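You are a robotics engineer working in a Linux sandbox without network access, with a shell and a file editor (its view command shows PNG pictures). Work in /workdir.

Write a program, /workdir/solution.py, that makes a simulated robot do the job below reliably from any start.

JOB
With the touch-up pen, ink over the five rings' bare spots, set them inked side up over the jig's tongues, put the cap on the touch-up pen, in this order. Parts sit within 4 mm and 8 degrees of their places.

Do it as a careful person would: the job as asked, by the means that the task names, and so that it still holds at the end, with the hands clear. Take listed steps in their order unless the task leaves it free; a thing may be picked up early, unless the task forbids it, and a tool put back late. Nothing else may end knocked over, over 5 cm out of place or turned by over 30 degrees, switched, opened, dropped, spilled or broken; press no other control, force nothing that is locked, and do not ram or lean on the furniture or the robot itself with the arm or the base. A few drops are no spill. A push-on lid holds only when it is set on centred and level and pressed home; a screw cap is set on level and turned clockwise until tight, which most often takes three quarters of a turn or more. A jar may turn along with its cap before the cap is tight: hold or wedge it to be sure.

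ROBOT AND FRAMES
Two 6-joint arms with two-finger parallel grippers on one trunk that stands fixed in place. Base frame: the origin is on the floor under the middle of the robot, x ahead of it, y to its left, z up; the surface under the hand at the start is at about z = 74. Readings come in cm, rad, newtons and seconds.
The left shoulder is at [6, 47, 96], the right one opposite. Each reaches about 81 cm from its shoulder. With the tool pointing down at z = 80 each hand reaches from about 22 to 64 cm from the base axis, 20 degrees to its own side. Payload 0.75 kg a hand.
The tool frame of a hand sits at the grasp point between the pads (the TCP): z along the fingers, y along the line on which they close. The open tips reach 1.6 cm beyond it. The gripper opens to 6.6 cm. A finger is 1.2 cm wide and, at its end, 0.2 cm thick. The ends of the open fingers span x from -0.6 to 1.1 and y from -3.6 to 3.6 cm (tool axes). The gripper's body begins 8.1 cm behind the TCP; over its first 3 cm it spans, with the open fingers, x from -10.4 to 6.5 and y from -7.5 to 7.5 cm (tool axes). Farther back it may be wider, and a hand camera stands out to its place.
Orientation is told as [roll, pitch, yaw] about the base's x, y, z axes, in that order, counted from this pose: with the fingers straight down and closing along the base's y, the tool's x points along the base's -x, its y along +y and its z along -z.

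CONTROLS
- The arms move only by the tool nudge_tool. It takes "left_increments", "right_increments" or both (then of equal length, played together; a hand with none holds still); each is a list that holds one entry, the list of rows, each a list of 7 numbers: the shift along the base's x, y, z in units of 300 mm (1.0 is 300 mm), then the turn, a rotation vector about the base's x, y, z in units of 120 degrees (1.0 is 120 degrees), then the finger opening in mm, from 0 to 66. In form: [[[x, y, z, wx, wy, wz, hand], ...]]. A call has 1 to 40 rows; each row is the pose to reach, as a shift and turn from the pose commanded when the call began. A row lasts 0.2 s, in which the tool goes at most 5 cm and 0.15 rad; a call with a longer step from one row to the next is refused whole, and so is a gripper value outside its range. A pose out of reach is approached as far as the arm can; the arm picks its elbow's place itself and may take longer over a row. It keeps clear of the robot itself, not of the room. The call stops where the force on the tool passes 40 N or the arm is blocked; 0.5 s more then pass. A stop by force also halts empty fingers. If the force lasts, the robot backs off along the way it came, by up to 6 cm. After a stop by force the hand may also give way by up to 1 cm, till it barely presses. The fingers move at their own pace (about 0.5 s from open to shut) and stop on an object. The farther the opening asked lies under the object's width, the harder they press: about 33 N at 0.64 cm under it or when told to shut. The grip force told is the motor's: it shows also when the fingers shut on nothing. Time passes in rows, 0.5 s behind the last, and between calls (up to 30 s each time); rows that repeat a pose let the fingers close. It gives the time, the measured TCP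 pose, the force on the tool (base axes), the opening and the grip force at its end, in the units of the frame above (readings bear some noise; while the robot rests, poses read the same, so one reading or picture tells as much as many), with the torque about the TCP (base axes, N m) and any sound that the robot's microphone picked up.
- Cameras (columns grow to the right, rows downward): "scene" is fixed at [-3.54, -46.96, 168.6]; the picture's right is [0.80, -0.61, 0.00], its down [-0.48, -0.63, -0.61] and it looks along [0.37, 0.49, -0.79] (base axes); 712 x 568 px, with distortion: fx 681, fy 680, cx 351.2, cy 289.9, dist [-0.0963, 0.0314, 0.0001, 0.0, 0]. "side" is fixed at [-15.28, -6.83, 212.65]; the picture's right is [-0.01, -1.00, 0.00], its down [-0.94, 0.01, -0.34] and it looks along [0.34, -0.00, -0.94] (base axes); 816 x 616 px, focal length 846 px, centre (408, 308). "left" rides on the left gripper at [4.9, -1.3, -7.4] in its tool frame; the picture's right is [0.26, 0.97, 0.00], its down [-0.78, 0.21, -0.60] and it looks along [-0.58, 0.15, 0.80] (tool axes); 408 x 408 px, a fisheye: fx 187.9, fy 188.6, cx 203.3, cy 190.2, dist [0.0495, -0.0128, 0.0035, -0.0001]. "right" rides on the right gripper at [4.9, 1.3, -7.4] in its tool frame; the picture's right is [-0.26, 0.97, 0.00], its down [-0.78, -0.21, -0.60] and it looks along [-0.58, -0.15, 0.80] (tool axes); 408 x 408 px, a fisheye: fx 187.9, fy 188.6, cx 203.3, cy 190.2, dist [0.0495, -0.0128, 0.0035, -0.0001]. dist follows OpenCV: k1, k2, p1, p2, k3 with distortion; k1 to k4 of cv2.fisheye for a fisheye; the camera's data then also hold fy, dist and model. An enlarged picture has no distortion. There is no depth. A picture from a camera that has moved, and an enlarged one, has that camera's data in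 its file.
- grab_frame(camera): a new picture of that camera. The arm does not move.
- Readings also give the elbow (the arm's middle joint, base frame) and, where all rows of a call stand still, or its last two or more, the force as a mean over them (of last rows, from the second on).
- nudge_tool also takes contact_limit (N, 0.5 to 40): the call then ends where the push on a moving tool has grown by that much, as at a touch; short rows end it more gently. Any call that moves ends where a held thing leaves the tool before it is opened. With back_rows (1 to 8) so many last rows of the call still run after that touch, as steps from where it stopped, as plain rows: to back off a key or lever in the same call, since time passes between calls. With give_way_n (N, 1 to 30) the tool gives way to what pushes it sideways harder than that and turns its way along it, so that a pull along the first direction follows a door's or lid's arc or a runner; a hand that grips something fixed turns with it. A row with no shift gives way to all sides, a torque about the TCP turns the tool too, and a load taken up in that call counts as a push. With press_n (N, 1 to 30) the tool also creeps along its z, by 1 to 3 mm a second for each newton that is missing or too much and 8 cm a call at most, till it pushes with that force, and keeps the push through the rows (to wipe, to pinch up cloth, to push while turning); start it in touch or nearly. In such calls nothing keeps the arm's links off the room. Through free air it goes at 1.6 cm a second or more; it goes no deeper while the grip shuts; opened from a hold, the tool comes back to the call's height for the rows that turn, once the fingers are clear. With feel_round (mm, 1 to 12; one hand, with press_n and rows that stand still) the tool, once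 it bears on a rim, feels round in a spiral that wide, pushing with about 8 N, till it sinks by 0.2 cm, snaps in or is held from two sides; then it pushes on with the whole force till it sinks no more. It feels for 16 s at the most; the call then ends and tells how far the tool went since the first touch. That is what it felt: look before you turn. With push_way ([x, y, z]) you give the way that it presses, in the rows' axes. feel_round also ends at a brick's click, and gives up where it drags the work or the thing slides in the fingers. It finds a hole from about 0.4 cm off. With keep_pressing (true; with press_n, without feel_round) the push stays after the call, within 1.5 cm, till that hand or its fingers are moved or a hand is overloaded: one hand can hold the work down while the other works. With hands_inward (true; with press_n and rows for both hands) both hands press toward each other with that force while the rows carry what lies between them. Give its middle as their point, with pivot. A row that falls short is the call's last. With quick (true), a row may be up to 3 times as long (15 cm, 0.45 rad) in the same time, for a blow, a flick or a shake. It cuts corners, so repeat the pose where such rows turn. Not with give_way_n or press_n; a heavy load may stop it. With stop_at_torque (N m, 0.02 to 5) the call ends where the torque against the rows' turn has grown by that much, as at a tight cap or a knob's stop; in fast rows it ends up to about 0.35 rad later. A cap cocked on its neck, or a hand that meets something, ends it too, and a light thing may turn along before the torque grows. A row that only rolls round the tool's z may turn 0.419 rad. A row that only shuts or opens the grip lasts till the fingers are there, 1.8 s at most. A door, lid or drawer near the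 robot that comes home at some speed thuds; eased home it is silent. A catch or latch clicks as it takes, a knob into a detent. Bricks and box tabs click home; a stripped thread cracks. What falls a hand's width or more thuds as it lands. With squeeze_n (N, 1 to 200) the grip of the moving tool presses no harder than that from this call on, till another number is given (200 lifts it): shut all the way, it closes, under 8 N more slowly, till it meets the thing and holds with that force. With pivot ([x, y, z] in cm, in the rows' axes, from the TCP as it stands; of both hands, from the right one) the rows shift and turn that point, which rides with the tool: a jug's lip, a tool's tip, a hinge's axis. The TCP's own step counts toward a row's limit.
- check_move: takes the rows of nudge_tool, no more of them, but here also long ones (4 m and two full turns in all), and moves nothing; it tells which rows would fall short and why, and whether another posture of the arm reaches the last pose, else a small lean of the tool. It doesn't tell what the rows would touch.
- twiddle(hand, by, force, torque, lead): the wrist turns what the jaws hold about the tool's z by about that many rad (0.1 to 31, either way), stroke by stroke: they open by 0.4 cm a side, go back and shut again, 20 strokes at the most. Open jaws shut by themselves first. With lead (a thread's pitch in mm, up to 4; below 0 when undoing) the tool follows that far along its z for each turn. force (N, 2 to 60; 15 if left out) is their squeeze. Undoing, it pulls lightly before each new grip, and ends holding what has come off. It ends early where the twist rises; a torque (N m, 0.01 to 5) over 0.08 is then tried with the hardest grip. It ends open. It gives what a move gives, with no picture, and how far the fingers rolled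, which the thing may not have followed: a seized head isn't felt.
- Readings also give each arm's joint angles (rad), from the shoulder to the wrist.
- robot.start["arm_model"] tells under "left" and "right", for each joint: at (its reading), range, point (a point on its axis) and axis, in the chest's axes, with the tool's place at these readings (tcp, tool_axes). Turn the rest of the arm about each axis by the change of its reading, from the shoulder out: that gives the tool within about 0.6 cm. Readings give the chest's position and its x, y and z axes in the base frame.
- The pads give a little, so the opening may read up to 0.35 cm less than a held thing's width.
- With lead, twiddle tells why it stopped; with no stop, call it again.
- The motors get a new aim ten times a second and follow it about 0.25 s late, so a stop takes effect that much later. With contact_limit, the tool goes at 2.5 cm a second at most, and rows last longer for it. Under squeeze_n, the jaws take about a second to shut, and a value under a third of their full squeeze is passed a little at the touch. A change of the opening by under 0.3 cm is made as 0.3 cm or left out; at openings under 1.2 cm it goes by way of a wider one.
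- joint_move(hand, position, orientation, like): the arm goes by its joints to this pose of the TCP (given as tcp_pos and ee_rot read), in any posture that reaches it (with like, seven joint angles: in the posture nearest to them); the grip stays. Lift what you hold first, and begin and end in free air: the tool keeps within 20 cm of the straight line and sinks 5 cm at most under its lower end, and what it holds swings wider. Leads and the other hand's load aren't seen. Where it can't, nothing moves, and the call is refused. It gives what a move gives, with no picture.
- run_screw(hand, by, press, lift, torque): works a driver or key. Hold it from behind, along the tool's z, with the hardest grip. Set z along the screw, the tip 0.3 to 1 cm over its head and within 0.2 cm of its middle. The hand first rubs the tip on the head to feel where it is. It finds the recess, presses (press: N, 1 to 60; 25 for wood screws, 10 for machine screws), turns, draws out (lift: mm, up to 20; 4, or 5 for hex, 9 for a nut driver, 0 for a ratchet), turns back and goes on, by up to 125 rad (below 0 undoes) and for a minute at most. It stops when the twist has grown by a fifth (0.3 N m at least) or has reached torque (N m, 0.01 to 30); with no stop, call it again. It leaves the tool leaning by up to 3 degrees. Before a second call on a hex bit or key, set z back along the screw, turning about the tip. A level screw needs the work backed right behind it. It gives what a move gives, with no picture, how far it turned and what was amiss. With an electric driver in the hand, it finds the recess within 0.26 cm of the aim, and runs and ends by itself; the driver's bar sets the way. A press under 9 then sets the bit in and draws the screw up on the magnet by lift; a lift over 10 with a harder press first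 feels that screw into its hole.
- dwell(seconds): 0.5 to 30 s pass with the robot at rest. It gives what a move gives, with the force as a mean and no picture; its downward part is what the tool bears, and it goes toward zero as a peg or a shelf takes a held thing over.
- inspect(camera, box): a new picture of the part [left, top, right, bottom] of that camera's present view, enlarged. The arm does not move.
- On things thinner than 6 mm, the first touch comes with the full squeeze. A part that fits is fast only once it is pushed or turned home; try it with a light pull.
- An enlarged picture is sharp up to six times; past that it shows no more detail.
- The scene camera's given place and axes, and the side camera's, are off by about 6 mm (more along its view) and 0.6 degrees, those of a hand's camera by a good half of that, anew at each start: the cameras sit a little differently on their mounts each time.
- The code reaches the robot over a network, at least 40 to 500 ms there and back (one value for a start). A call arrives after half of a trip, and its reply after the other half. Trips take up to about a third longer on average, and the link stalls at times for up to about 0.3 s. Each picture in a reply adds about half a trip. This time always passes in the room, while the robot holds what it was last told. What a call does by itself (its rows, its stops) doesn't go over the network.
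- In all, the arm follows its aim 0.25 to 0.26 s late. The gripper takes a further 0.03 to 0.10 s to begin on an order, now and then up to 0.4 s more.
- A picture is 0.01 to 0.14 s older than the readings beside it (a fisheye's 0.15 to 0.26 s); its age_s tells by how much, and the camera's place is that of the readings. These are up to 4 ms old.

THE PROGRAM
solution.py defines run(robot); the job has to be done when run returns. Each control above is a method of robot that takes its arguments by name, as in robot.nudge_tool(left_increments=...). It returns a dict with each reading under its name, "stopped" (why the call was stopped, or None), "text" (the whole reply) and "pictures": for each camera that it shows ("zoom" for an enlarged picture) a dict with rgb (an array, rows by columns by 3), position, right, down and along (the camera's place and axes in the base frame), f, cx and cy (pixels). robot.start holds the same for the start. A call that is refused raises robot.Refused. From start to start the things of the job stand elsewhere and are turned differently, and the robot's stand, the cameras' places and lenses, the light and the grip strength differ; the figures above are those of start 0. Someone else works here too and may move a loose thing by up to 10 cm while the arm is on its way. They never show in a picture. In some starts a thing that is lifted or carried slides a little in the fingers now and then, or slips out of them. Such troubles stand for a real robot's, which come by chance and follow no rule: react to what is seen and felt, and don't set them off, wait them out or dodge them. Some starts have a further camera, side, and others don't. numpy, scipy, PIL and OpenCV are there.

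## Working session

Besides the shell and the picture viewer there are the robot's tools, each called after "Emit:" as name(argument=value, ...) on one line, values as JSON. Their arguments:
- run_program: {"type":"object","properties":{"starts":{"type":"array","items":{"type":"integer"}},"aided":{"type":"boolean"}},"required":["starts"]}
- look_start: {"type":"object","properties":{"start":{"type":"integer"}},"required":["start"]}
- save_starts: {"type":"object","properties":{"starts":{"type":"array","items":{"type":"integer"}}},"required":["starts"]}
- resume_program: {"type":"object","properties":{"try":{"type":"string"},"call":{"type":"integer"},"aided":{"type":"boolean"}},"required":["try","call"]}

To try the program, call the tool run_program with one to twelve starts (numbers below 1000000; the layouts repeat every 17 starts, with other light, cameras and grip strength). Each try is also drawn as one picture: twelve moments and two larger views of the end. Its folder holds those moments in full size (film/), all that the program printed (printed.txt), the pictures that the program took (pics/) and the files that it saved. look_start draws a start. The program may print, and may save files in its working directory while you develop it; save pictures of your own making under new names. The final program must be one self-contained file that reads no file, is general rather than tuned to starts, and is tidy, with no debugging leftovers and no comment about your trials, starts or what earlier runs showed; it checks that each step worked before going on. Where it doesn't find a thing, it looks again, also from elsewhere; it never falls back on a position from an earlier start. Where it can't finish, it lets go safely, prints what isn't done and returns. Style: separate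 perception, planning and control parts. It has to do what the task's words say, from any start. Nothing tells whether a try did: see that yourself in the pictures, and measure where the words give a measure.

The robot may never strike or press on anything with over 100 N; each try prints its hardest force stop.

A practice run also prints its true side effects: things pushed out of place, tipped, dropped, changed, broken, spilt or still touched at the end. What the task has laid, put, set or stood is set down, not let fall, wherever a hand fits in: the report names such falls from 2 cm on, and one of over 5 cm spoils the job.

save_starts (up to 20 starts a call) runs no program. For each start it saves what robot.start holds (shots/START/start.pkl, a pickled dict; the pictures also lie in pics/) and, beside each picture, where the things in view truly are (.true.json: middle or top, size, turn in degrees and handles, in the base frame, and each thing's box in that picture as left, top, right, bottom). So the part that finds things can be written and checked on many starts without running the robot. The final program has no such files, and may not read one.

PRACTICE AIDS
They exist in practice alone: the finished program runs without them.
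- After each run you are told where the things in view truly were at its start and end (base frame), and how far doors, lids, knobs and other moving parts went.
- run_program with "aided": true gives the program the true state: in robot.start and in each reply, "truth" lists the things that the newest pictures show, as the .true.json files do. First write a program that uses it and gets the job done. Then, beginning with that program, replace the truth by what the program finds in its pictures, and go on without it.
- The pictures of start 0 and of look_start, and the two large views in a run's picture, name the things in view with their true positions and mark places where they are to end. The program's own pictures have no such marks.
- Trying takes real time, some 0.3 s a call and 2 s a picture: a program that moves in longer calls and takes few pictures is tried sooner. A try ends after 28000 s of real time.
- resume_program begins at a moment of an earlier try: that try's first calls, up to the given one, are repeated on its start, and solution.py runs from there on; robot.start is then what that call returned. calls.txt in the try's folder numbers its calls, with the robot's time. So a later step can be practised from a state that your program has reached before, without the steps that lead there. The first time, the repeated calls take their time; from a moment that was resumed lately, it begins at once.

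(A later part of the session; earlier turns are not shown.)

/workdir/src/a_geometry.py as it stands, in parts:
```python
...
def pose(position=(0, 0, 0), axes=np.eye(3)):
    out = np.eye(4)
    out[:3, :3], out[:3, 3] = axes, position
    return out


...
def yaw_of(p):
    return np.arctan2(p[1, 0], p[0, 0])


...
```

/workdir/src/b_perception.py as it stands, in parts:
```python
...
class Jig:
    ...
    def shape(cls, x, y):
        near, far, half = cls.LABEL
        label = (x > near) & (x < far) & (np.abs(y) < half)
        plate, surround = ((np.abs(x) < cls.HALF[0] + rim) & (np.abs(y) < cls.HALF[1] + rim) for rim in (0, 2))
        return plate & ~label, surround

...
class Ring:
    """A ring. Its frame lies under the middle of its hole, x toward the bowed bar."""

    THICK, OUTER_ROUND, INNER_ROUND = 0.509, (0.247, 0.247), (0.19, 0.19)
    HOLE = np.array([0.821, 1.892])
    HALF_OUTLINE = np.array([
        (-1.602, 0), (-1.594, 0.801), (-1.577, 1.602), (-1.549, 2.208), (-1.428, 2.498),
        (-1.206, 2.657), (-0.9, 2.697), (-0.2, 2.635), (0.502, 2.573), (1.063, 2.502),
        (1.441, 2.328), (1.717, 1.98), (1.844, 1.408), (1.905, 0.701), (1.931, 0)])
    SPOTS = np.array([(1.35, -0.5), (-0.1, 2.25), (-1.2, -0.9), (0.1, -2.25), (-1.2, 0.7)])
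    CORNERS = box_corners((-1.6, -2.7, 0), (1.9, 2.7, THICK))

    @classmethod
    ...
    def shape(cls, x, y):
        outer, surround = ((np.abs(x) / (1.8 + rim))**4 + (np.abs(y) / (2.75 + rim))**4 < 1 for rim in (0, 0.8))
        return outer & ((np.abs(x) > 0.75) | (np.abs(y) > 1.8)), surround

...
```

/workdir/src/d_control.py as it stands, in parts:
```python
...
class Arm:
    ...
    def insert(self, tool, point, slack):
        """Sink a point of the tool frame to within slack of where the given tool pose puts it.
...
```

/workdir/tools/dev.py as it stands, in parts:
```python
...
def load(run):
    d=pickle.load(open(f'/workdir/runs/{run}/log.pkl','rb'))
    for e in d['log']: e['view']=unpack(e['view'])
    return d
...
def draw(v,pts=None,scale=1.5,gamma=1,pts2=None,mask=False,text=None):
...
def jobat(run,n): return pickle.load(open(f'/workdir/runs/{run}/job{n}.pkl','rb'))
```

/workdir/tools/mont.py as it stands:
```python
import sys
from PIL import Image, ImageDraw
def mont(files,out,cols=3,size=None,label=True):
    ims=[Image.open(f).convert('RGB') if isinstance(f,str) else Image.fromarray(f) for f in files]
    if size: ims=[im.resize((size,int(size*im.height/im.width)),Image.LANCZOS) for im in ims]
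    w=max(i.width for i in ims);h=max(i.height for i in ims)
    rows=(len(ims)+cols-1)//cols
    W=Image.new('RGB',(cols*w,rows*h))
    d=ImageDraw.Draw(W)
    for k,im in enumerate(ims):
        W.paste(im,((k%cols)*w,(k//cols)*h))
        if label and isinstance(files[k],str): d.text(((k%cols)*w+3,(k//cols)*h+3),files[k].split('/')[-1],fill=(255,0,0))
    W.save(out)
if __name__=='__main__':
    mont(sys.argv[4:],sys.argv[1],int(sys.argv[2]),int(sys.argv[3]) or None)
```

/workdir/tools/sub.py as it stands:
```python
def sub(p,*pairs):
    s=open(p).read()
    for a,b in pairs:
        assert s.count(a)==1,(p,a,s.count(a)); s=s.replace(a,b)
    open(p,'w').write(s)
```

```bash
cd /workdir; sed -n 400,800p src/e_job.py
```

```text
            if feet:
                self.lost_at = None
                return
        if not self.capped:
            self.lookout.find_pen(self.arm, self.lost_at)
        self.lost_at = None

    def take_up(self):
        """Take the pen off the table, to put it back or first to lay it where it is better reached."""
        arm, room = self.lookout.use(self.arm), self.room
        self.lost_at, plan = room.pen_place, plan_rescue(room, arm.planner)
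        if plan is None:
            raise Trouble("the pen lies out of reach")
        grip, place = plan
        note('  rescue',np.degrees(Pen.lean(grip)),apply(inverse(grip),(0,0,0)),None if place is None else place[:3,2:].T)  # DEV
        arm.opening = 30.0
        arm.travel(raised(room.pen_place @ inverse(grip), 3.0))
        arm.line(raised(room.pen_place @ inverse(grip), 1.6))
        arm.pinch(room.pen_place @ inverse(grip), 2 * Pen.RADIUS - 0.1)
        room.pen_place = self.lost_at = self.heading = None
        self.first_grip, self.put_backs = PEN_GRIP, 0
        self.hold(grip)
        arm.line(raised(arm.tool, 2.5), 0.9)
        if place is not None:
            self.lay_down(place)

    def lay_down(self, place):
        arm = self.arm
        tool = place @ inverse(self.grip)
        arm.travel(raised(tool, 2.5))
        arm.line(raised(tool, 0.8))
        arm.lower(Fingers.TIPS, apply(tool, Fingers.TIPS) - 0.6 * UP, 2.0, 0.15)
        arm.ease()
        self.lost_at = place
        arm.grip(22)
        self.hold(None)
        arm.line(raised(arm.tool, 3.5), 0.9)

    def give_up(self):
        """Lay the held pen on the table, as flat as its grip allows."""
        for slope in np.radians([0, 15, 30, 45, 60]):
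            for place in pen_places(self.room, self.arm.tool, slope):
                if self.arm.planner.pen_at(place, self.grip, True) < DETOUR:
                    return self.lay_down(place)

    @property
    def nib(self):
        """The nib's middle in the tool frame; the touches tell how much nearer it is than it looks."""
        nib = apply(self.grip, Pen.NIB)
        return nib + self.nearer * unit(self.arm.model.mount[:3, 3] - nib)

    def nib_to(self, point):
        """The present tool pose, shifted so that the nib's end is at a point."""
        return shifted(self.arm.tool, point + Pen.BALL * UP - apply(self.arm.tool, self.nib))

    def sight_ring(self, ring, slack=0.4):
        """Correct a ring's place by a picture, which it gives; Trouble if the ring is not there."""
        view = self.look(apply(ring.pose, 1.1 * Ring.CORNERS))
        fit = Ring.track(view, levelled(ring.pose), slack)
        if fit.score < 0.8:
            fit = Ring.track(view, levelled(ring.pose), slack, 0.1)
        if fit.score < 0.7 or fit.count < 30:
            ring.lost = True
            raise Trouble("a ring is not where it was")
        ring.pose = fit.pose
        return view

    def nib_over(self, ring):
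        """The nib's height over a ring's top."""
        return apply(inverse(ring.pose) @ self.arm.tool, self.nib)[2] - Ring.THICK - Pen.BALL

    def bare_rest(self, ring):
        """Lift the nib off a ring and give the points of its spot that are still bare, and their area."""
        arm = self.arm
        if self.nib_over(ring) < 0.5:
            arm.line(raised(arm.tool, 0.8))
        for ahead in (0.5, 1.0, 1.6):
            outward = unit(-arm.tool[:3, 0] * (1, 1, 0))
            arm.line(self.nib_to(apply(ring.pose, ring.spot) + 1.5 * UP + ahead * outward))
            view = self.sight_ring(ring)
            if view.shows(apply(ring.pose, ring.spot + box_corners((-0.25, -0.25, 0), (0.25, 0.25, 0)))).all():
                self.trace(view, ring, Ring.still_bare(view, ring.pose, ring.spot)[1])  # DEV
                return Ring.still_bare(view, ring.pose, ring.spot)
        raise Trouble("the pen hides the bare spot")

    def draw(self, ring, patch):
        """One light stroke over a bare patch, given in the ring's frame."""
        arm = self.arm
        start, end = stroke_over(patch, ring.pose[:3, :3].T @ arm.tool[:3, 2])
        arm.line(self.nib_to(apply(ring.pose, start) + 0.7 * UP))
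        self.sight_ring(ring)
        arm.settle(self.nib_to(apply(ring.pose, start) + 0.4 * UP), 0.1, self.nib, 0.2, np.inf, 6)
        for firm in (1.5, 1.5, 2.5):
            arm.lower(self.nib, apply(ring.pose, start) + (Pen.BALL - 0.3) * UP, firm, 0.08)
            self.sight_ring(ring)
            note('   touch',np.round(10*(apply(arm.tool,self.nib)-Pen.BALL*UP-apply(ring.pose,start)),1),'F',arm.force[2],'nearer %.2f'%self.nearer)  # DEV
            if self.nib_over(ring) < 0.16:
                break
        self.nearer = np.clip(self.nearer - 0.8 * self.nib_over(ring), -0.4, 0.4)
        heavy = arm.force[2] + 3.5
        for _ in range(5):
            miss = (apply(ring.pose, end) - apply(arm.tool, self.nib)) * (1, 1, 0)
            if np.linalg.norm(miss) < 0.06 or arm.force[2] > heavy:
                break
            arm.inch(self.nib, unit(miss) * min(np.linalg.norm(miss), 0.13))

    def ink(self, ring):
        """Stroke over a ring's spot until a picture shows no bare metal there."""
        arm = self.lookout.use(self.arm)
        _, tool = arm.planner.nib_on(ring.pose, self.grip)
        if tool is None:
            ring.staged = False
            raise Trouble("the pen does not reach a ring")
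        arm.travel(raised(tool, 2.5))
        self.sight_ring(ring, 0.6)
        for strokes in range(10):
            patch, area = self.bare_rest(ring)
            clean = area < 0.002 + 0.0007 * strokes + 0.002 * ring.clean_looks
            ring.clean_looks = ring.clean_looks + 1 if clean else 0
            if clean or self.askew:
                arm.line(raised(arm.tool, 2.0))
                return
            self.draw(ring, patch)
        raise Trouble("a spot stays bare")


class RingWork:
    """Picking rings up and setting them down, with either arm."""

    def __init__(self, room, lookout):
        self.room, self.lookout = room, lookout
        self.arm = self.ring = self.grip = self.first_grip = self.place = self.taken_at = None
        self.tries = 0

    def hold(self, grip):
        self.grip, self.arm.load = grip, None if grip is None else ring_points(grip)

    def check_hold(self):
        """Forget a ring that has left the fingers."""
        if self.grip is not None:
            self.arm.grip(0)
            if self.arm.width < 2.0:
                self.forget(TABLE)
                self.ring.lost = True

    def forget(self, height):
        below = self.arm.tool @ self.grip
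        self.ring.pose = flat_pose(*below[:2, 3], yaw_of(below), height)
        self.hold(None)

    def sight_lying(self, slack):
        ring = self.ring
        fit = Ring.track(self.arm.look(apply(ring.pose, 1.3 * Ring.CORNERS)), levelled(ring.pose), slack)
        note('  lying %.2f %d'%(fit.score,fit.count),np.round(10*difference(fit.pose,ring.pose),1))  # DEV
        if fit.score < 0.75 or fit.count < 25:
            ring.lost = True
            raise Trouble("a ring is not where it was")
        ring.pose = fit.pose

    def sight_held(self, points=()):
        """Bring the grip up to date; gives the picture, with the ring left out."""
        arm = self.arm
        view = arm.look(np.r_[apply(arm.tool @ self.grip, 1.1 * Ring.CORNERS), np.reshape(points, (-1, 3))])
        fit = Ring.track_held(view, self.grip)
        note('  held %.2f %d'%(fit.score,fit.count),np.round(difference(fit.pose,view.tool @ self.grip)*[10,10,10,57,57,57],1),arm.width)  # DEV
        if fit.score < 0.6 or fit.count < 20:
            raise Trouble("the ring is not seen in the fingers")
        self.hold(inverse(view.tool) @ fit.pose)
        return view.without(apply(fit.pose, 1.08 * Ring.CORNERS))

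    def pick(self, arm, ring, number, place):
        """Take a ring by two opposite sides, in order to bring it to a place or else to its tongue."""
        self.arm, self.ring, self.place, self.tries = self.lookout.use(arm), ring, place, 0
        _, grip, arm.opening = Planner.GRIPS[number]
        ring.failed_grips.append(number)
        arm.travel(raised(levelled(ring.pose) @ inverse(grip), 3.0))
        self.sight_lying(0.5)
        arm.line(raised(ring.pose @ inverse(grip), 1.1))
        self.sight_lying(0.3)
        arm.pinch(ring.pose @ inverse(grip), np.ptp(apply(grip, Ring.CORNERS)[:, 1]))
        self.hold(grip)
        self.taken_at, self.first_grip = arm.tool, grip
        arm.line(raised(arm.tool, 2.0), 0.9)
        self.sight_held()

    def deliver(self):
        self.tries += 1
        if self.tries > 3 or np.linalg.norm(difference(self.grip, self.first_grip)[3:]) > 0.3:
            self.give_back()
        elif self.place is None:
            self.seat()
        else:
            self.set_down()

    def give_back(self):
        """Lay the held ring down where it was taken, by touch alone."""
        self.arm.travel(raised(self.taken_at, 4.0))
        self.arm.lower(Fingers.TIPS, apply(self.taken_at, Fingers.TIPS), 2.0, 0.2)
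        self.ring.lost = True
        self.let_go(TABLE)

    def set_down(self):
        """Lay the held ring on the table."""
        arm, ring, place = self.arm, self.ring, self.place
        arm.travel(raised(place @ inverse(self.grip), 2.5))
        self.sight_held()
        arm.line(raised(place @ inverse(self.grip), 0.6))
        if not arm.lower(self.grip[:3, 3], place[:3, 3] - 0.8 * UP, 2.0, 0.15):
            self.tries = np.inf
            raise Trouble("the table was not felt under a ring")
        self.let_go(TABLE)
        self.sight_lying(0.5)
        ring.staged, ring.failed_grips = True, []

    def let_go(self, height):
        arm = self.arm
        arm.ease()
        self.forget(height)
        arm.grip(10 * arm.width + 12)
        arm.line(raised(arm.tool, 3.5), 0.9)

    def sight_seat(self):
        """The ring's seat and how the ring is held, from one picture."""
        room, tongue = self.room, self.ring.tongue
        view = self.sight_held(apply(room.jig, Jig.TONGUES[tongue] + box_corners((-4, -9, 0), (4, 9, 3))))
        fit = Jig.fit(view, room.jig, np.r_[[0.25] * 3, [0.004] * 3], (8, 4, 2.5, 2))
        seat = fit.pose @ inverse(room.jig) @ room.seat(tongue)
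        note('  seat %.2f %d'%(fit.score,fit.count),np.round(10*difference(seat,room.seat(tongue)),1))  # DEV
        return seat if fit.score > 0.55 else room.seat(tongue)

    def seat(self):
        """Lower the held ring over its tongue till it rests on the posts."""
        arm, ring = self.arm, self.ring
        seat = self.room.seat(ring.tongue)
        _, tool = arm.planner.ring_at(seat, self.grip, 10 * arm.width, ("jig",), SEAT_LEANS)
        arm.travel(tool if tool is None else raised(tool, 3.6))
        leaning = inverse(seat) @ tool @ self.grip
        over = Jig.TOP[2] - Jig.REST + 2 * np.linalg.norm(leaning[:2, 2])
        seat = self.sight_seat()
        arm.settle(raised(seat @ leaning @ inverse(self.grip), over + 1.6), 0.25, self.grip[:3, 3], 0.7, 0.03, 4)
        arm.lower(self.grip[:3, 3], seat[:3, 3] + (over + 0.5) * UP, 8.0, 0.3, True)
        seat = self.sight_seat()
        arm.settle(raised(seat @ leaning @ inverse(self.grip), over + 0.3), 0.08, self.grip[:3, 3], 0.25, 0.02)
        arm.lower(self.grip[:3, 3], seat[:3, 3] - 0.6 * UP, 3.0, 0.15)
        self.sight_held()
        miss = difference(arm.tool @ self.grip, seat)
        note('  down',np.round(miss*[10,10,10,57,57,57],1),arm.force)  # DEV
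        short, tilt = miss[2] - 2 * np.linalg.norm(leaning[:2, 2]), np.linalg.norm(miss[3:5])
        if (short > (0.4 if self.tries == 1 else Jig.SHOULDER[2] - Jig.REST + 0.1)
                or np.linalg.norm(miss[:2]) > 0.45 or tilt > 0.3):
            raise Trouble("a ring did not go down over its tongue")
        ring.lost = True
        self.let_go(seat[2, 3])
        if self.lookout.sits(arm.look(apply(seat, 1.5 * Ring.CORNERS)), ring.tongue) is None:
            raise Trouble("a ring does not rest on its seat")
        ring.seated, ring.lost = True, False


class Job:
    """Does whichever step the state of things asks for, and tries again after trouble."""

    MOST_STEPS, MOST_TROUBLES, MOST_IN_A_ROW = 160, 30, 8

    def __init__(self, robot):
        self.room = Room()
        self.arms = [Arm(robot, hand, self.room) for hand in HANDS]
        self.lookout = Lookout(self.room, self.arms)
        self.pen = PenWork(self.room, self.lookout, self.arms[1])
        self.hands = RingWork(self.room, self.lookout)

    def fetch(self, ring, pen_planner=None):
        """Pick a ring up for its next stage: its tongue, or a better place on the table."""
        plan = plan_carry(self.room, [arm.planner for arm in self.arms], ring, pen_planner)
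        if plan is None:
            ring.lost = True
            raise Trouble("a ring is out of reach")
        planner, number, place = plan
        note('  plan',ring.tongue,planner is self.arms[0].planner and 'left' or 'right',number,None if place is None else place[:2,3])  # DEV
        self.hands.pick(next(arm for arm in self.arms if arm.planner is planner), ring, number, place)

    def stage(self, ring):
        """See to it that a ring lies where the pen reaches it."""
        pen = self.pen
        if pen.arm.planner.nib_on(ring.pose, PEN_GRIP if pen.grip is None else pen.grip)[0] <= DETOUR:
            ring.staged = True
        elif pen.grip is not None:
            pen.put_back()
        else:
            self.fetch(ring, pen.arm.planner)

    def next_step(self):
        """The next step and what it works on; empty when the job is done."""
        room, pen = self.room, self.pen
        if len(room.rings) < len(Jig.TONGUES):
            return self.lookout.survey,
        if self.hands.grip is not None:
            return self.hands.deliver,
        if pen.lost_at is not None:
            return pen.find_again,
        if room.pen_place is not None:
            return pen.take_up,
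        if pen.askew and pen.kind is Pen:
            return pen.put_back,
        rings = sorted(room.rings, key=lambda ring: ring.troubles)
        for ring in rings:
            if ring.lost or ring.spot is None:
                ring.lost = True
                return self.lookout.find_ring_again, ring
        bare = sorted((ring for ring in rings if not ring.inked), key=lambda ring: ring.clean_looks)
        for ring in bare:
            if not ring.staged:
                return self.stage, ring
        if bare:
            return (pen.take_to_ink,) if pen.grip is None else (pen.ink, bare[0])
        for ring in rings:
            if not ring.seated:
                return (self.fetch, ring) if pen.grip is None else (pen.put_back,)
        if not pen.capped:
            return (pen.take_to_cap,) if pen.grip is None else (pen.cap,)
        return () if pen.grip is None else (pen.put_back,)

    def recover(self):
        """Find out what the hands still hold and bring them into free air."""
        self.hands.check_hold()
        self.pen.check_hold()
        for arm in self.arms:
            if not arm.parked:
                arm.rise()
                arm.anchor()

    def work(self):
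        troubles = in_a_row = 0
        for _ in range(self.MOST_STEPS):
            step = ()
            try:
                if in_a_row:
                    self.recover()
                step = self.next_step()
                if not step or troubles > self.MOST_TROUBLES or in_a_row > self.MOST_IN_A_ROW:
                    return
                self.log(step)  # DEV
                step[0](*step[1:])
                in_a_row = 0
            except Trouble as trouble:
                print(f"Trying again: {trouble}.")
                note('TROUBLE',trouble,[f.name for f in __import__('traceback').extract_tb(trouble.__traceback__)][1:])  # DEV
                troubles, in_a_row = troubles + 1, in_a_row + 1
                for ring in step[1:]:
                    ring.troubles += 1

    def finish(self):
        """Empty the hands, park the arms and tell what is left undone."""
        pen, rings = self.pen, self.room.rings
        for release in (pen.put_back, pen.put_back, pen.give_up, pen.give_up):
            try:
                self.recover()
                if self.hands.grip is not None:
                    self.hands.give_back()
                if pen.grip is not None:
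                    release()
                for arm in self.arms:
                    arm.park()
                break
            except Trouble as trouble:
                print(f"While clearing up: {trouble}.")
        count = len(Jig.TONGUES)
        checks = {f"{count - sum(ring.inked for ring in rings)} rings not inked": sum(ring.inked for ring in rings) == count,
                  f"{count - sum(ring.seated for ring in rings)} rings not on the jig": sum(ring.seated for ring in rings) == count,
                  "the pen not capped": pen.capped, "the pen not in its holder": self.room.pen_foot is not None and pen.lost_at is None}
        undone = [text for text, done in checks.items() if not done]
        print("Not done: " + ", ".join(undone) + "." if undone else "Done.")


def run(robot):
    job = Job(robot)
    try:
        job.work()
    finally:
        job.finish()
```

```bash
cd /workdir; cat /tmp/held3.py; echo ------; cat /tmp/h4.py; echo -----; cat tools/dev.py; echo ----; cat tools/brief.sh; cat tools/show.py; cat tools/sub.py
```

```text
import sys; sys.path.insert(0,'/workdir/tools')
from dev import *
exec(open('/tmp/held2.py').read().split('ims=[]')[0].split('import *')[1])
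ims=[]
for run,k,tag,v,g in pickle.load(open('/tmp/held.pkl','rb')):
    v=unpack(v); t=time.time(); f=Ring.track_held(v,g); d=difference(inverse(v.tool)@f.pose,g)*[10,10,10,57,57,57]
    if f.score<.9 or abs(d).max()>1.5: print(run,k,'%.2f'%f.score,np.round(d,1),'%.1fs'%(time.time()-t))
    if abs(d).max()>1.5: ims.append(crop(v,f.pose,None,opts(v,f.pose),240,'%s %d %.2f'%(run[-8:],k,f.score)))
mont(ims,'/tmp/m.png',5)
------
import sys; sys.path.insert(0,'/workdir/tools')
from dev import *
ims=[]
for run,n,ks in (('044_start9',619,(117,118,119,120)),('044_start9',701,(126,127,128,129)),('044_start3',707,(122,123,124,125))):
    L=load(run)['log']; g=jobat(run,n).hands.grip
    for k in ks:
        v=L[k]['view']; f=Ring.track_held(v,g); ims.append(crop(v,f.pose,opts(v,v.tool@g),opts(v,f.pose),300,'%d %.2f'%(k,f.score)))
        print(k,f.pose[:3,3],[t['centre'] for t in L[k]['truth'] if t['name']=='coated ring' and np.hypot(*(np.array(t['centre'][:2])-f.pose[:2,3]))<3],(v.tool@g)[:3,3],v.q)
        g=inverse(v.tool)@f.pose
mont(ims,'/tmp/m.png',4)
-----
"""dev helpers on top of src"""
import sys,pickle; sys.path[:0]=['/workdir/src','/workdir/tools']
from e_job import *
import d_control
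from PIL import Image
np.set_printoptions(precision=2,suppress=True,linewidth=170)
D=np.radians
LOG=[]
def keep(v,tag,**kw):
    LOG.append(dict(tag=tag,view=pack(v),**kw)); return v
def pack(v):
    d=dict(v.__dict__); d['rgb']=v.rgb.astype(np.uint8); d.pop('grey'); return d
def unpack(d):
    v=View.__new__(View); v.__dict__.update(d); v.__dict__.pop('eye',None); v.mount=inverse(v.tool)@v.camera; v.rgb=d['rgb'].astype(np.float32); v.grey=v.rgb.mean(2); return v
def save(**kw): pickle.dump(dict(log=LOG,moves=d_control.MOVES,**kw),open('log.pkl','wb'))
def load(run):
    d=pickle.load(open(f'/workdir/runs/{run}/log.pkl','rb'))
    for e in d['log']: e['view']=unpack(e['view'])
    return d
def truth(r,name): return [t for t in r['truth'] if t['name']==name]
def draw(v,pts=None,scale=1.5,gamma=1,pts2=None,mask=False,text=None):
    im=np.clip(255*(v.rgb/255)**gamma,0,255).astype(np.uint8)
    if mask: im[v.clear==0]=im[v.clear==0]*[1,.5,.5]+[0,0,60]
    im=cv2.resize(im,None,fx=scale,fy=scale,interpolation=cv2.INTER_CUBIC)
    for P,c in((pts,(255,0,0)),(pts2,(0,255,0))):
        if P is not None and len(P):
            for u in np.clip(v.project(np.atleast_2d(P)),-999,999): cv2.circle(im,(int(u[0]*scale*16-8),int(u[1]*scale*16-8)),14,c,-1,cv2.LINE_AA,4)
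    if text: cv2.putText(im,text,(4,14),0,.45,(255,0,255),1,cv2.LINE_AA)
    return im
def cube(c,h): return np.array(c)+np.array(list(itertools.product((-1,1),repeat=3)))*h
def aim_cam(arm,eye,yaw,tilt):
    T=pose((0,0,0),tool_axes(yaw,tilt)); return shifted(T,np.array(eye)-(T@arm.model.mount)[:3,3])
def calibrate(arm,jig):
    s=1 if arm.hand=='left' else -1
    for yaw,tilt,back,h,dy in ((20,10,16,28,4),(55,20,16,26,8),(-10,20,16,24,10),(10,35,14,20,6),(35,5,8,26,10),(85,12,8,25,12),(-30,10,10,28,14),(45,35,12,17,0),(20,15,10,18,12),(60,25,14,20,-4)):
        yaw=-s*D(yaw); c=jig[:3,3]+[0,s*dy,0]
        for k in range(14):
            T=aim_cam(arm,c-np.array([np.cos(yaw),np.sin(yaw),0])*back+[-k*.5,s*k*1.5,h],yaw,D(tilt)); q=arm.model.solve(T)
            if q is not None and q[2]>.55 and q[4]>.35 and T[0,3]<jig[0,3]+2: break
        else: print('no view'); continue
        arm.glide([q],hold=1); v=keep(arm.look(),'cal',hand=arm.hand)
        first=len(arm.model.sightings)<3
        f=Jig.fit(v,jig,np.r_[[3]*3,[.1]*3] if first else np.r_[[.4]*3,[.015]*3],(20,14,10,6,4,2.5,2) if first else (8,4,2.5,2))
        if f.score>.7: arm.model.learn_jig(arm.q,f.pose,f.covariance)
def dump_arms(*arms,name='arms.pkl',**kw):
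    out=[]
    for a in arms: d=dict(a.__dict__); d.pop('robot'); d.pop('reply',None); out.append(d)
    pickle.dump((out,kw),open(name,'wb'))
def load_arms(robot,run):
    out,kw=pickle.load(open(f'/workdir/runs/{run}/arms.pkl','rb')); A=[]
    for d in out: a=Arm.__new__(Arm); a.__dict__.update(d); a.robot=robot; A.append(a)
    return A,kw
def triangulate(obs):
    A=np.zeros((3,3));b=np.zeros(3)
    for v,uv in obs:
        r=v.rays(np.array(uv,float)); M=np.eye(3)-np.outer(r,r); A+=M; b+=M@v.eye
    X=np.linalg.solve(A,b); return X,[np.round(v.project(X)-uv,1) for v,uv in obs]

import traceback,time,builtins
NOTES=[]
def note(*a):
    open('notes.txt','a').write(' '.join(str(x) for x in a)+'\n')
_look=Arm.look
def look(self,*a,**k):
    v=_look(self,*a,**k); f=sys._getframe(1); names=[]
    while f and len(names)<3: names.append(f.f_code.co_name); f=f.f_back
    keep(v,'/'.join(names[::-1]),hand=self.hand,truth=self.last_truth,t=self.reply.get('time_s')); return v
Arm.look=look
def dump_job(job,name='job.pkl'):
    rs=[(a.robot,a.reply) for a in job.arms]
    for a in job.arms: a.robot=None; a.reply={}
    pickle.dump(job,open(name,'wb'))
    for a,r in zip(job.arms,rs): a.robot,a.reply=r
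def load_job(robot,run,name='job.pkl'):
    job=pickle.load(open(f'/workdir/runs/{run}/{name}','rb'))
    for a in job.arms:
        a.robot=robot; a.pictured=None; a.heard=''
        if a.lag_error.ndim==2: a.lag_error=a.lag_error.mean(0)
    if 'pen_stands' in job.room.__dict__:
        job.room.pen_foot=Holder.HOLE; job.pen=PenWork(job.room,job.lookout,job.arms[1])
    for a in job.arms: a.reply={}
    return job
def ring_truth(ts): return [flat_pose(*t['centre'][:2],D(t['yaw']+90))@pose((-.2,0,0)) for t in ts if t['name']=='coated ring']

from mont import mont
IMS=[]
def trace(self,v,ring,area):
    g=np.stack(np.meshgrid(np.linspace(-.5,.5,80),np.linspace(.5,-.5,80),[0]),-1)[:,:,0]+ring.spot
    im=np.clip(v.warp(v.rgb,apply(ring.pose,g))*1.3,0,255).astype(np.uint8)
    cv2.putText(im,'%d %.1f'%(ring.tongue,100*area),(2,10),0,.35,(255,0,255),1,cv2.LINE_AA); IMS.append(im)
    note('ring',ring.tongue,'area %.2f'%(100*area),'t',self.arm.reply['time_s'])
PenWork.trace=trace
class Counted:
    n=0
    def __init__(s,r): s.r=r; s.start=r.start; s.Refused=r.Refused
    def __getattr__(s,name):
        f=getattr(s.r,name)
        def g(**k):
            out=f(**k); Counted.n+=1; return out
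        return g
def runner(go):
    def run(robot):
        try: go(Counted(robot))
        finally:
            save(start=robot.start)
            if IMS: mont(IMS,'m.png',12)
    return run

JOBS=[]
def log(self,step):
    arm=max(self.arms,key=lambda a:a.reply.get('time_s',0))
    note('STEP',step[0].__name__,*[r.tongue for r in step[1:]],'t',arm.reply.get('time_s'),'look',len(LOG),'call',Counted.n)
    if step[0].__name__!='survey': dump_job(self,'job%d.pkl'%Counted.n)
    JOBS[:]=[self]
    if step[0].__name__!='survey' and not os.path.exists('survey.pkl'): dump_job(self,'survey.pkl')
import os
Job.log=log

def crop(v,P,pts=None,pts2=None,size=300,text='',corners=None,wide=.65,gamma=.7):
    u=v.project(apply(P,Ring.CORNERS if corners is None else corners)); c=u.mean(0); h=np.ptp(u,axis=0).max()*wide
    s=size/(2*h); im=draw(v,pts,scale=s,gamma=gamma,pts2=pts2); im=np.pad(im,((size,size),(size,size),(0,0)))
    x,y=(c*s).astype(int)+size; im=im[y-size//2:y+size//2,x-size//2:x+size//2].copy(); cv2.putText(im,text,(4,14),0,.45,(255,0,255),1,cv2.LINE_AA); return im
def opts(v,P): return apply(P,Ring.outline(apply(inverse(P),v.eye),2).points)
def jobat(run,n): return pickle.load(open(f'/workdir/runs/{run}/job{n}.pkl','rb'))
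----
#!/bin/bash
# brief.sh RUN [from-pattern]
sed -n "/${2:-STEP}/,\$p" /workdir/runs/$1/notes.txt | grep -vE '^\s+(low|pen |press|touch|lying|eased|holder)|^ring' | cut -c1-170
import sys; sys.path.insert(0,'/workdir/tools')
from dev import *
L=load(sys.argv[1])['log'][int(sys.argv[2]):][:int(sys.argv[3])]
mont([draw(e['view'],scale=300/e['view'].rgb.shape[0],gamma=.8,text=e['tag'][-28:]) for e in L],'/tmp/m.png',4)
def sub(p,*pairs):
    s=open(p).read()
    for a,b in pairs:
        assert s.count(a)==1,(p,a,s.count(a)); s=s.replace(a,b)
    open(p,'w').write(s)
```

```bash
cd /workdir; python - <<'E'
import sys; sys.path.insert(0,'tools')
from sub import sub
sub('src/b_perception.py',("THICK, OUTER_ROUND, INNER_ROUND = 0.509, (0.247, 0.247), (0.19, 0.19)","THICK, OUTER_ROUND, INNER_ROUND = 0.505, (0.25, 0.22), (0.5, 0.16)"),
("HOLE = np.array([0.821, 1.892])","HOLE = np.array([0.822, 1.89])"))
E
python /tmp/held3.py; python /tmp/h4.py
```

```text
034_start0 114 0.89 [ 2.4 -0.   0.8  0.1 -0.5  1.2] 0.4s
034_start0 115 0.82 [-0.1 -0.1  0.2 -0.1 -0.1  0. ] 0.4s
034_start0 121 0.89 [-0.2  0.1  0.5  0.2 -0.1 -0.1] 0.4s
034_start0 126 0.90 [-0.3  0.2  0.5 -0.   0.2  0. ] 0.4s
038_start1 56 1.00 [ 4.4  0.   0.7  0.1  0.3 -0.1] 0.1s
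038_start1 141 1.00 [ 3.8  0.2 -0.4 -0.4  0.4 -0.3] 0.0s
038_start1 147 0.83 [-0.2  0.2  0.6  0.1 -0.   0.1] 0.4s
038_start1 148 0.84 [-0.1  0.1  0.4  0.   0.   0.1] 0.4s
038_start1 160 0.85 [-0.2  0.1  0.2 -0.  -0.1  0.1] 0.4s
038_start1 165 0.88 [-0.2  0.3  0.3  0.2 -0.1 -0.1] 0.4s
038_start1 166 0.80 [-0.1 -0.1  0.3  0.2  0.1  0.1] 0.4s
038_start2 119 0.80 [-0.1  0.   0.5  0.1 -0.2  0.1] 0.4s
038_start2 130 0.84 [-0.3  0.1  0.6 -0.3  0.3  0. ] 0.4s
038_start2 131 0.82 [ 0.   0.2  0.4 -0.1  0.2  0.1] 0.4s
038_start4 139 1.00 [ 4.8  0.  -1.8 -0.6 -0.5 -2.6] 0.0s
038_start4 140 0.74 [  2.    0.2  -1.6   0.5 -15.1   0.4] 0.4s
038_start4 141 1.00 [  2.5   0.1  -1.3  -1.1 -18.8  -0.5] 0.0s
038_start4 142 0.88 [  2.5   0.2  -1.3  -0.6 -19.1  -0.7] 0.4s
038_start4 143 1.00 [  1.8   0.2  -1.7  -1.6 -26.3  -1.2] 0.1s
038_start4 144 0.95 [  1.8   0.2  -1.9  -1.8 -25.7  -1.3] 0.1s
038_start4 152 0.86 [-0.2 -0.   0.1  0.1  0.1  0.2] 0.4s
041_start9 161 0.98 [ -1.1   0.4  -4.3   0.2 -24.9  -0.8] 0.1s
117 [ 38.36 -18.76  75.28] [[38.7, -18.5, 75.6]] [ 38.36 -18.76  75.27] [ 0.6   1.01  1.04  0.24  1.72 -2.77]
118 [57.95 -3.5  79.75] [[58.2, -3.0, 80.0]] [57.9  -3.5  79.77] [ 0.82  1.04  0.85 -0.66  0.79  1.26]
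119 [57.61 -4.2  77.85] [[58.0, -3.8, 78.2]] [57.58 -4.21 77.88] [ 0.8   1.05  0.87 -0.56  0.78  1.17]
120 [57.67 -4.16 76.76] [[58.0, -3.7, 77.0]] [57.71 -4.14 76.56] [ 0.8   1.08  0.86 -0.57  0.75  1.17]
126 [ 38.47 -18.73  75.34] [[38.7, -18.5, 75.6]] [ 38.46 -18.73  75.32] [ 0.6   1.    1.05  0.24  1.72 -2.76]
127 [57.91 -3.49 79.72] [[58.2, -3.1, 79.9]] [57.85 -3.5  79.75] [ 0.82  1.05  0.83 -0.64  0.81  1.24]
128 [57.53 -4.24 77.91] [[57.8, -3.8, 78.2]] [57.51 -4.25 77.93] [ 0.8   1.06  0.84 -0.55  0.81  1.16]
129 [57.83 -4.07 77.08] [[58.2, -3.6, 77.3]] [57.9  -4.06 77.04] [ 0.79  1.08  0.84 -0.55  0.77  1.16]
122 [ 34.57 -11.18  74.55] [[34.0, -11.7, 74.9]] [ 34.58 -11.17  74.55] [-1.02  0.98  1.14 -0.66  0.54  1.  ]
123 [59.05  1.42 80.16] [[58.6, 0.9, 80.4]] [59.03  1.39 80.17] [-0.86  1.08  0.82  0.81  0.76 -1.39]
124 [59.02  1.87 77.83] [[58.6, 1.4, 78.2]] [59.    1.87 77.84] [-0.86  1.13  0.78  0.8   0.78 -1.39]
125 [59.04  1.89 76.13] [[58.6, 1.4, 76.4]] [59.09  1.91 76.13] [-0.85  1.16  0.78  0.81  0.75 -1.38]
```

```bash
cd /workdir; tools/brief.sh 044_start4 'STEP fetch' | head -150
```

```text
STEP fetch 4 t 612.5 look 105 call 518
  plan 4 right 3 None
  pinch [0.7 0.1 0.4] [-1.9 -0.3  3.8]
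  held 0.99 106 [-0.3 -0.2 -0.9  0.  -0.6 -0.9] 5.09
STEP deliver t 631.5 look 108 call 535
  held 1.00 106 [ 0.7  0.  -0.4 -0.1  0.3 -0.2] 5.09
  seat 0.97 140 [ 0.8 -0.4  0.1  0.  -0.  -0. ]
  held 0.93 99 [ 0.1  0.1  0.1 -0.   0.3 -0.3] 5.09
  seat 0.93 93 [ 0.7 -0.4  0.3 -0.  -0.  -0. ]
  held 0.79 84 [-0.7 -0.1  0.2 -0.1 -0.5  0.2] 5.09
  down [-0.1 -0.5  0.9  2.4 -1.7  0.9] [-3.3 -5.5  5.5]
  sits 0.68 84 [ 0.3 -1.2  0.  -0.1  0.7  0.8]
STEP fetch 2 t 665.8 look 112 call 567
  plan 2 right 15 [ 36.98 -11.13]
  pinch [-0.   0.4 -0. ] [-5.1 -2.4  4.2]
TROUBLE the fingers did not get hold ['fetch', 'pick', 'pinch']
STEP fetch 3 t 688.9 look 114 call 586
TROUBLE a ring is out of reach ['fetch']
STEP find_ring_again 3 t 690.5 look 114 call 587
STEP fetch 0 t 700.8 look 117 call 593
  plan 0 left 7 None
  pinch [ 0.4 -0.8  0.2] [-4.4  5.5  7.4]
  held 1.00 103 [-0.5  0.6  0.2  0.1  0.   0.3] 3.38
STEP deliver t 732.0 look 120 call 614
  held 1.00 102 [-0.2  0.3 -0.4  0.   0.1  0.1] 3.38
  seat 0.87 69 [ 0.1  0.8 -0.1 -0.   0.   0. ]
  held 0.94 94 [ 0.   0.1  0.  -0.1 -0.1 -0.2] 3.38
  seat 0.83 60 [-0.4  0.7 -0.8 -0.  -0.   0. ]
  held 0.77 79 [ 0.1 -0.2  0.5  0.8  0.1 -0.2] 3.38
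  down [ 1.2 -0.3  1.  -0.7 -3.  -0. ] [-0.1 -0.6  9.3]
  sits 0.70 87 [-0.2  0.3 -1.6 -0.5 -0.8  0.1]
STEP fetch 1 t 768.9 look 124 call 649
  plan 1 left 2 None
  pinch [ 0.6 -1.3  1.1] [ 0.5 -0.4  4.6]
  held 0.87 96 [-1.   1.1 -2.4 13.  12.4  0.5] 5.09
STEP deliver t 793.9 look 127 call 668
STEP find_ring_again 1 t 824.3 look 127 call 700
STEP fetch 1 t 834.0 look 130 call 706
  plan 1 left 2 None
  pinch [ 0.9 -0.4  0.9] [-1.7  2.4  4.7]
  held 1.00 108 [-0.7  0.7 -0.3 -0.1  0.2  0.3] 5.09
STEP deliver t 854.9 look 133 call 727
  held 1.00 107 [ 0.5  0.3 -0.7  0.   0.3  0.2] 5.09
  seat 0.95 205 [ 0.4  0.5 -0.2 -0.   0.   0. ]
  held 1.00 107 [ 0.   0.  -0.1  0.1 -0.1  0.1] 5.09
  seat 0.97 138 [-0.5  0.2 -0.6 -0.  -0.   0. ]
  held 0.78 85 [-0.5 -0.2  0.6  0.  -0.1 -0.1] 5.09
  down [ 1.   0.9  1.9 -1.5 -3.2 -0. ] [1.1 0.  5.3]
  sits 0.79 98 [ 0.6  0.1  0.2 -0.3  0.3  0.2]
STEP fetch 2 t 880.0 look 137 call 754
  plan 2 right 14 [46.09  1.1 ]
TROUBLE a ring is not where it was ['fetch', 'pick', 'sight_lying']
STEP find_ring_again 2 t 897.2 look 138 call 758
STEP fetch 3 t 905.1 look 141 call 764
TROUBLE a ring is out of reach ['fetch']
STEP find_ring_again 3 t 905.1 look 141 call 764
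STEP fetch 2 t 915.7 look 144 call 770
  plan 2 right 15 [49.16  4.18]
  pinch [1.1 0.8 2.1] [-0.6 -0.2  3.5]
TROUBLE the fingers did not get hold ['fetch', 'pick', 'pinch']
STEP fetch 3 t 938.8 look 146 call 789
TROUBLE a ring is out of reach ['fetch']
STEP find_ring_again 3 t 940.4 look 146 call 790
STEP fetch 2 t 950.5 look 149 call 796
  plan 2 right 16 [49.16  4.18]
TROUBLE a ring is not where it was ['fetch', 'pick', 'sight_lying']
STEP find_ring_again 2 t 957.4 look 150 call 799
STEP fetch 3 t 966.7 look 153 call 805
TROUBLE a ring is out of reach ['fetch']
STEP find_ring_again 3 t 966.7 look 153 call 805
STEP fetch 2 t 977.5 look 156 call 811
TROUBLE a ring is out of reach ['fetch']
STEP find_ring_again 2 t 977.5 look 156 call 811
STEP fetch 3 t 987.2 look 159 call 817
TROUBLE a ring is out of reach ['fetch']
STEP find_ring_again 3 t 987.2 look 159 call 817
STEP fetch 2 t 998.2 look 162 call 823
TROUBLE a ring is out of reach ['fetch']
STEP find_ring_again 2 t 998.2 look 162 call 823
STEP fetch 3 t 1007.9 look 165 call 829
TROUBLE a ring is out of reach ['fetch']
STEP find_ring_again 3 t 1007.9 look 165 call 829
STEP fetch 2 t 1018.8 look 168 call 835
TROUBLE a ring is out of reach ['fetch']
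STEP find_ring_again 2 t 1018.8 look 168 call 835
STEP fetch 3 t 1028.5 look 171 call 841
TROUBLE a ring is out of reach ['fetch']
STEP find_ring_again 3 t 1028.5 look 171 call 841
STEP fetch 2 t 1039.3 look 174 call 847
TROUBLE a ring is out of reach ['fetch']
STEP find_ring_again 2 t 1039.3 look 174 call 847
STEP fetch 3 t 1049.3 look 177 call 853
TROUBLE a ring is out of reach ['fetch']
STEP find_ring_again 3 t 1049.3 look 177 call 853
STEP fetch 2 t 1060.1 look 180 call 859
TROUBLE a ring is out of reach ['fetch']
STEP find_ring_again 2 t 1060.1 look 180 call 859
STEP fetch 3 t 1069.6 look 183 call 865
TROUBLE a ring is out of reach ['fetch']
STEP find_ring_again 3 t 1069.6 look 183 call 865
STEP fetch 2 t 1080.5 look 186 call 871
TROUBLE a ring is out of reach ['fetch']
STEP find_ring_again 2 t 1080.5 look 186 call 871
STEP fetch 3 t 1090.3 look 189 call 877
TROUBLE a ring is out of reach ['fetch']
STEP find_ring_again 3 t 1090.3 look 189 call 877
STEP fetch 2 t 1101.4 look 192 call 883
TROUBLE a ring is out of reach ['fetch']
STEP find_ring_again 2 t 1101.4 look 192 call 883
STEP fetch 3 t 1111.0 look 195 call 889
TROUBLE a ring is out of reach ['fetch']
STEP find_ring_again 3 t 1111.0 look 195 call 889
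STEP fetch 2 t 1121.8 look 198 call 895
TROUBLE a ring is out of reach ['fetch']
STEP find_ring_again 2 t 1121.8 look 198 call 895
STEP fetch 3 t 1131.7 look 201 call 901
TROUBLE a ring is out of reach ['fetch']
STEP find_ring_again 3 t 1131.7 look 201 call 901
STEP fetch 2 t 1142.3 look 204 call 907
TROUBLE a ring is out of reach ['fetch']
STEP find_ring_again 2 t 1142.3 look 204 call 907
STEP fetch 3 t 1152.1 look 207 call 913
TROUBLE a ring is out of reach ['fetch']
STEP find_ring_again 3 t 1152.1 look 207 call 913
STEP fetch 2 t 1163.0 look 210 call 919
TROUBLE a ring is out of reach ['fetch']
STEP find_ring_again 2 t 1163.0 look 210 call 919
STEP fetch 3 t 1172.7 look 213 call 925
TROUBLE a ring is out of reach ['fetch']
STEP find_ring_again 3 t 1172.7 look 213 call 925
STEP fetch 2 t 1183.7 look 216 call 931
TROUBLE a ring is out of reach ['fetch']
STEP find_ring_again 2 t 1183.7 look 216 call 931
STEP fetch 3 t 1193.1 look 219 call 937
TROUBLE a ring is out of reach ['fetch']
STEP find_ring_again 3 t 1193.1 look 219 call 937
STEP fetch 2 t 1204.1 look 222 call 943
TROUBLE a ring is out of reach ['fetch']
```

```bash
cd /workdir; ls runs/044_start4 | head -30; tools/brief.sh 044_start4 | head -40; cat > /tmp/a.py <<'E'
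import sys; sys.path.insert(0,'/workdir/tools')
from dev import *
j=jobat('044_start4',586)
print(j.room.jig[:3,3],np.degrees(yaw_of(j.room.jig)),j.room.holder[:3,3],np.degrees(yaw_of(j.room.holder)))
for r in j.room.rings: print(r.tongue,r.pose[:3,3],np.degrees(yaw_of(r.pose)),r.seated)
for a in j.arms: print(a.chain.shoulder, a.model.values)
L=load('044_start4')['log']
for k in (112,113,114,137,144,145): print(k,L[k]['tag'],[(t['centre'],t['yaw']) for t in L[k]['truth'] if t['name']=='coated ring'])
E
python /tmp/a.py
```

```text
calls.txt
film
film.png
job108.pkl
job121.pkl
job140.pkl
job154.pkl
job165.pkl
job204.pkl
job290.pkl
job358.pkl
job408.pkl
job433.pkl
job438.pkl
job443.pkl
job448.pkl
job455.pkl
job460.pkl
job518.pkl
job535.pkl
job567.pkl
job586.pkl
job587.pkl
job59.pkl
job593.pkl
job614.pkl
job649.pkl
job668.pkl
job700.pkl
job706.pkl
STEP survey t 0.0 look 0 call 0
STEP stage 4 t 138.2 look 28 call 59
STEP stage 2 t 138.2 look 28 call 59
STEP stage 3 t 138.2 look 28 call 59
  plan 3 left 14 [36.75 -2.13]
  pinch [-0.  -1.2  0.7] [-2.8 -0.2  3.7]
  held 1.00 105 [-0.1  0.2 -0.5 -0.4 -0.2 -0.1] 5.2
STEP deliver t 157.5 look 31 call 78
  held 1.00 105 [-0.1  0.1  0.1 -0.2 -0.  -0. ] 5.2
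STEP stage 0 t 173.2 look 33 call 92
  plan 0 left 7 [36.53  6.87]
  pinch [1.3 0.4 0.9] [-0.6  2.2  4.1]
  held 1.00 102 [ 0.4  0.1 -0.5 -0.4 -0.4 -0.1] 3.38
STEP deliver t 190.9 look 36 call 108
  held 1.00 103 [-0.1  0.1 -0.9 -0.2 -0.2 -0. ] 3.38
STEP stage 1 t 206.3 look 38 call 121
  plan 1 left 2 [46.09  1.1 ]
  pinch [0.4 0.3 0.3] [-3.7  1.7  5.3]
  held 1.00 107 [-0.2 -0.1 -0.4  0.2 -0.5 -0. ] 5.11
STEP deliver t 227.8 look 41 call 140
  held 1.00 107 [-0.2  0.1  0.1  0.   0.2 -0.1] 5.11
STEP take_to_ink t 244.0 look 43 call 154
STEP ink 4 t 269.1 look 46 call 165
STEP ink 2 t 308.4 look 54 call 204
STEP ink 3 t 388.0 look 65 call 290
STEP ink 0 t 449.4 look 76 call 358
STEP ink 1 t 493.6 look 84 call 408
STEP ink 4 t 516.7 look 89 call 433
STEP ink 2 t 526.3 look 91 call 438
STEP ink 3 t 536.2 look 93 call 443
STEP ink 0 t 544.8 look 95 call 448
STEP ink 1 t 553.5 look 98 call 455
STEP put_back t 560.3 look 100 call 460
  put_back foot [3.  0.  0.6] [0.   0.   0.17]
  peck [1.1 0.3 0.2] [-0.7  0.3  8.5]
STEP fetch 4 t 612.5 look 105 call 518
  plan 4 right 3 None
  pinch [0.7 0.1 0.4] [-1.9 -0.3  3.8]
  held 0.99 106 [-0.3 -0.2 -0.9  0.  -0.6 -0.9] 5.09
STEP deliver t 631.5 look 108 call 535
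[60.64 10.47 74.  ] 1.4362916678062663 [ 50.62 -13.46  74.01] -86.20933524715971
4 [61.27 -4.76 75.81] 2.150585876679314 True
2 [ 65.39 -15.65  74.04] -146.13289242742252 False
3 [37.21 -2.14 74.08] 135.70171566909974 False
0 [36.49  6.76 74.07] -133.72858519740942 False
1 [46.03  1.42 74.1 ] -43.943255887991796 False
[ 5.99 46.99 96.  ] [-0.    0.01 -0.02  0.08 -0.05 -0.02 -0.02 -0.   -0.18 -0.36 -0.16  0.43  0.    0.    0.    4.77  0.27  0.01]
[  5.99 -47.01  96.  ] [ 0.02  0.01 -0.    0.01  0.04 -0.02  4.52  0.15  0.33 -0.36 -0.1   0.36 -0.   -0.   -0.   -0.   -0.   -0.  ]
112 fetch/pick/sight_lying [([34.0, 5.8, 74.2], 135.0), ([43.7, 0.1, 74.2], -135.0), ([62.3, -17.3, 74.2], 122.0), ([34.5, -2.9, 74.2], 45.0), ([58.6, -6.2, 76.0], -89.0)]
113 fetch/pick/sight_lying [([34.0, 5.8, 74.2], 135.0), ([43.7, 0.1, 74.2], -135.0), ([62.3, -17.3, 74.2], 122.0), ([34.5, -2.9, 74.2], 45.0), ([58.6, -6.2, 76.0], -89.0)]
114 work/find_ring_again/sweep [([34.0, 5.8, 74.2], 135.0), ([43.7, 0.1, 74.2], -135.0), ([64.3, -16.0, 74.2], 122.0), ([34.5, -2.9, 74.2], 45.0), ([58.6, -6.2, 76.0], -89.0)]
137 fetch/pick/sight_lying [([58.7, 24.2, 76.0], -90.0), ([58.6, 16.6, 76.0], -90.0), ([64.3, -16.0, 74.2], 122.0), ([34.5, -2.9, 74.2], 45.0), ([58.6, -6.2, 76.0], -89.0)]
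144 fetch/pick/sight_lying [([58.7, 24.2, 76.0], -90.0), ([58.6, 16.6, 76.0], -90.0), ([64.3, -16.0, 74.2], 122.0), ([34.5, -2.9, 74.2], 45.0), ([58.6, -6.2, 76.0], -89.0)]
145 fetch/pick/sight_lying [([58.7, 24.2, 76.0], -90.0), ([58.6, 16.6, 76.0], -90.0), ([64.3, -16.0, 74.2], 122.0), ([34.5, -2.9, 74.2], 45.0), ([58.6, -6.2, 76.0], -89.0)]
```

```bash
cd /workdir; sed -n '/STEP fetch 2 t 665/,/STEP fetch 3/p' runs/044_start4/notes.txt | head -40; sed -n '568,588p' runs/044_start4/calls.txt | cut -c1-220; cat > /tmp/a.py <<'E'
import sys; sys.path.insert(0,'/workdir/tools')
from dev import *
d=load('044_start4')
for m in d['moves']:
    if 665<m['t']<690: print(m['who'],m['t'],m['miss'],m['force'],m['q1'])
L=d['log']
mont([draw(L[k]['view'],scale=400/L[k]['view'].rgb.shape[0],gamma=.8,text=str(k)) for k in (112,113,114,144,145,146)],'/tmp/m.png',3)
E
python /tmp/a.py
```

```text
STEP fetch 2 t 665.8 look 112 call 567
  plan 2 right 15 [ 36.98 -11.13]
  lying 0.98 121 [ 0.4 -1.1 -0.7 -0.   0.   0. ]
  lying 0.81 101 [-0.5  0.1  0.2  0.   0.   0. ]
      low [-0.2 -1.4 10.1] 1.4 [-0.2  0.4 -0.2]
      low [ 1.2 -1.   9.6] 1.2 [-0.1  0.  -0.2]
      low [1.1 0.5 9.9] 1.4 [ 0.3  0.  -0.3]
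      low [ 1.5  0.5 10.1] 1.5 [ 0.3 -0.1 -0.4]
      low [-1.7 -1.7  5.5] 1.4 [-0.3  0.9 -0.5]
      low [0.5 1.6 6.6] 0.7 [-0.  -0.1 -0.3]
      low [0.5 1.6 6.6] 1.0 [-0.1 -0.1 -0.2]
      low [0.1 0.2 4. ] 3.0 [-0.2  0.1 -0.2]
      low [-0.   0.4  4. ] 4.2 [-0.1  0.2 -0.3]
  pinch [-0.   0.4 -0. ] [-5.1 -2.4  4.2]
  eased [-0.7  0.1 -0.4] [-2.7  0.   0.3]
TROUBLE the fingers did not get hold ['fetch', 'pick', 'pinch']
STEP fetch 3 t 688.9 look 114 call 586
568 670.5 s nudge_tool
569 670.7 s inspect
570 672.3 s nudge_tool
571 672.5 s inspect
572 673.5 s nudge_tool
573 674.3 s nudge_tool
574 675.1 s nudge_tool
575 676.0 s nudge_tool
576 676.8 s nudge_tool
577 677.7 s nudge_tool
578 678.5 s nudge_tool
579 679.4 s nudge_tool
580 680.2 s nudge_tool
581 681.1 s nudge_tool
582 681.9 s nudge_tool
583 682.8 s nudge_tool
584 685.2 s nudge_tool
585 686.9 s nudge_tool
586 688.9 s nudge_tool
587 690.5 s nudge_tool
588 694.6 s nudge_tool
['seat', 'let_go', 'line', 'glide'] 665.8 [-0.35 -0.18 -1.99] [ 4.2  4.  -2.1] [ 0.76  1.05  0.81 -0.39  0.87  0.92]
['fetch', 'pick', 'travel', 'glide'] 670.5 [-0.11  0.15 -0.01] [0.6 0.5 1.5] [ 0.48  0.89  1.16  0.09  0.57 -0.13]
['fetch', 'pick', 'line', 'glide'] 672.3 [-0.12  0.19  0.01] [-4.  -3.3  0.6] [ 0.48  0.93  1.16  0.09  0.54 -0.13]
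['recover', 'rise', 'line', 'glide'] 688.9 [-0.08 -0.26 -0.61] [ 4.4  2.4 -2.2] [ 0.48  0.89  1.15  0.07  0.61 -0.11]
```

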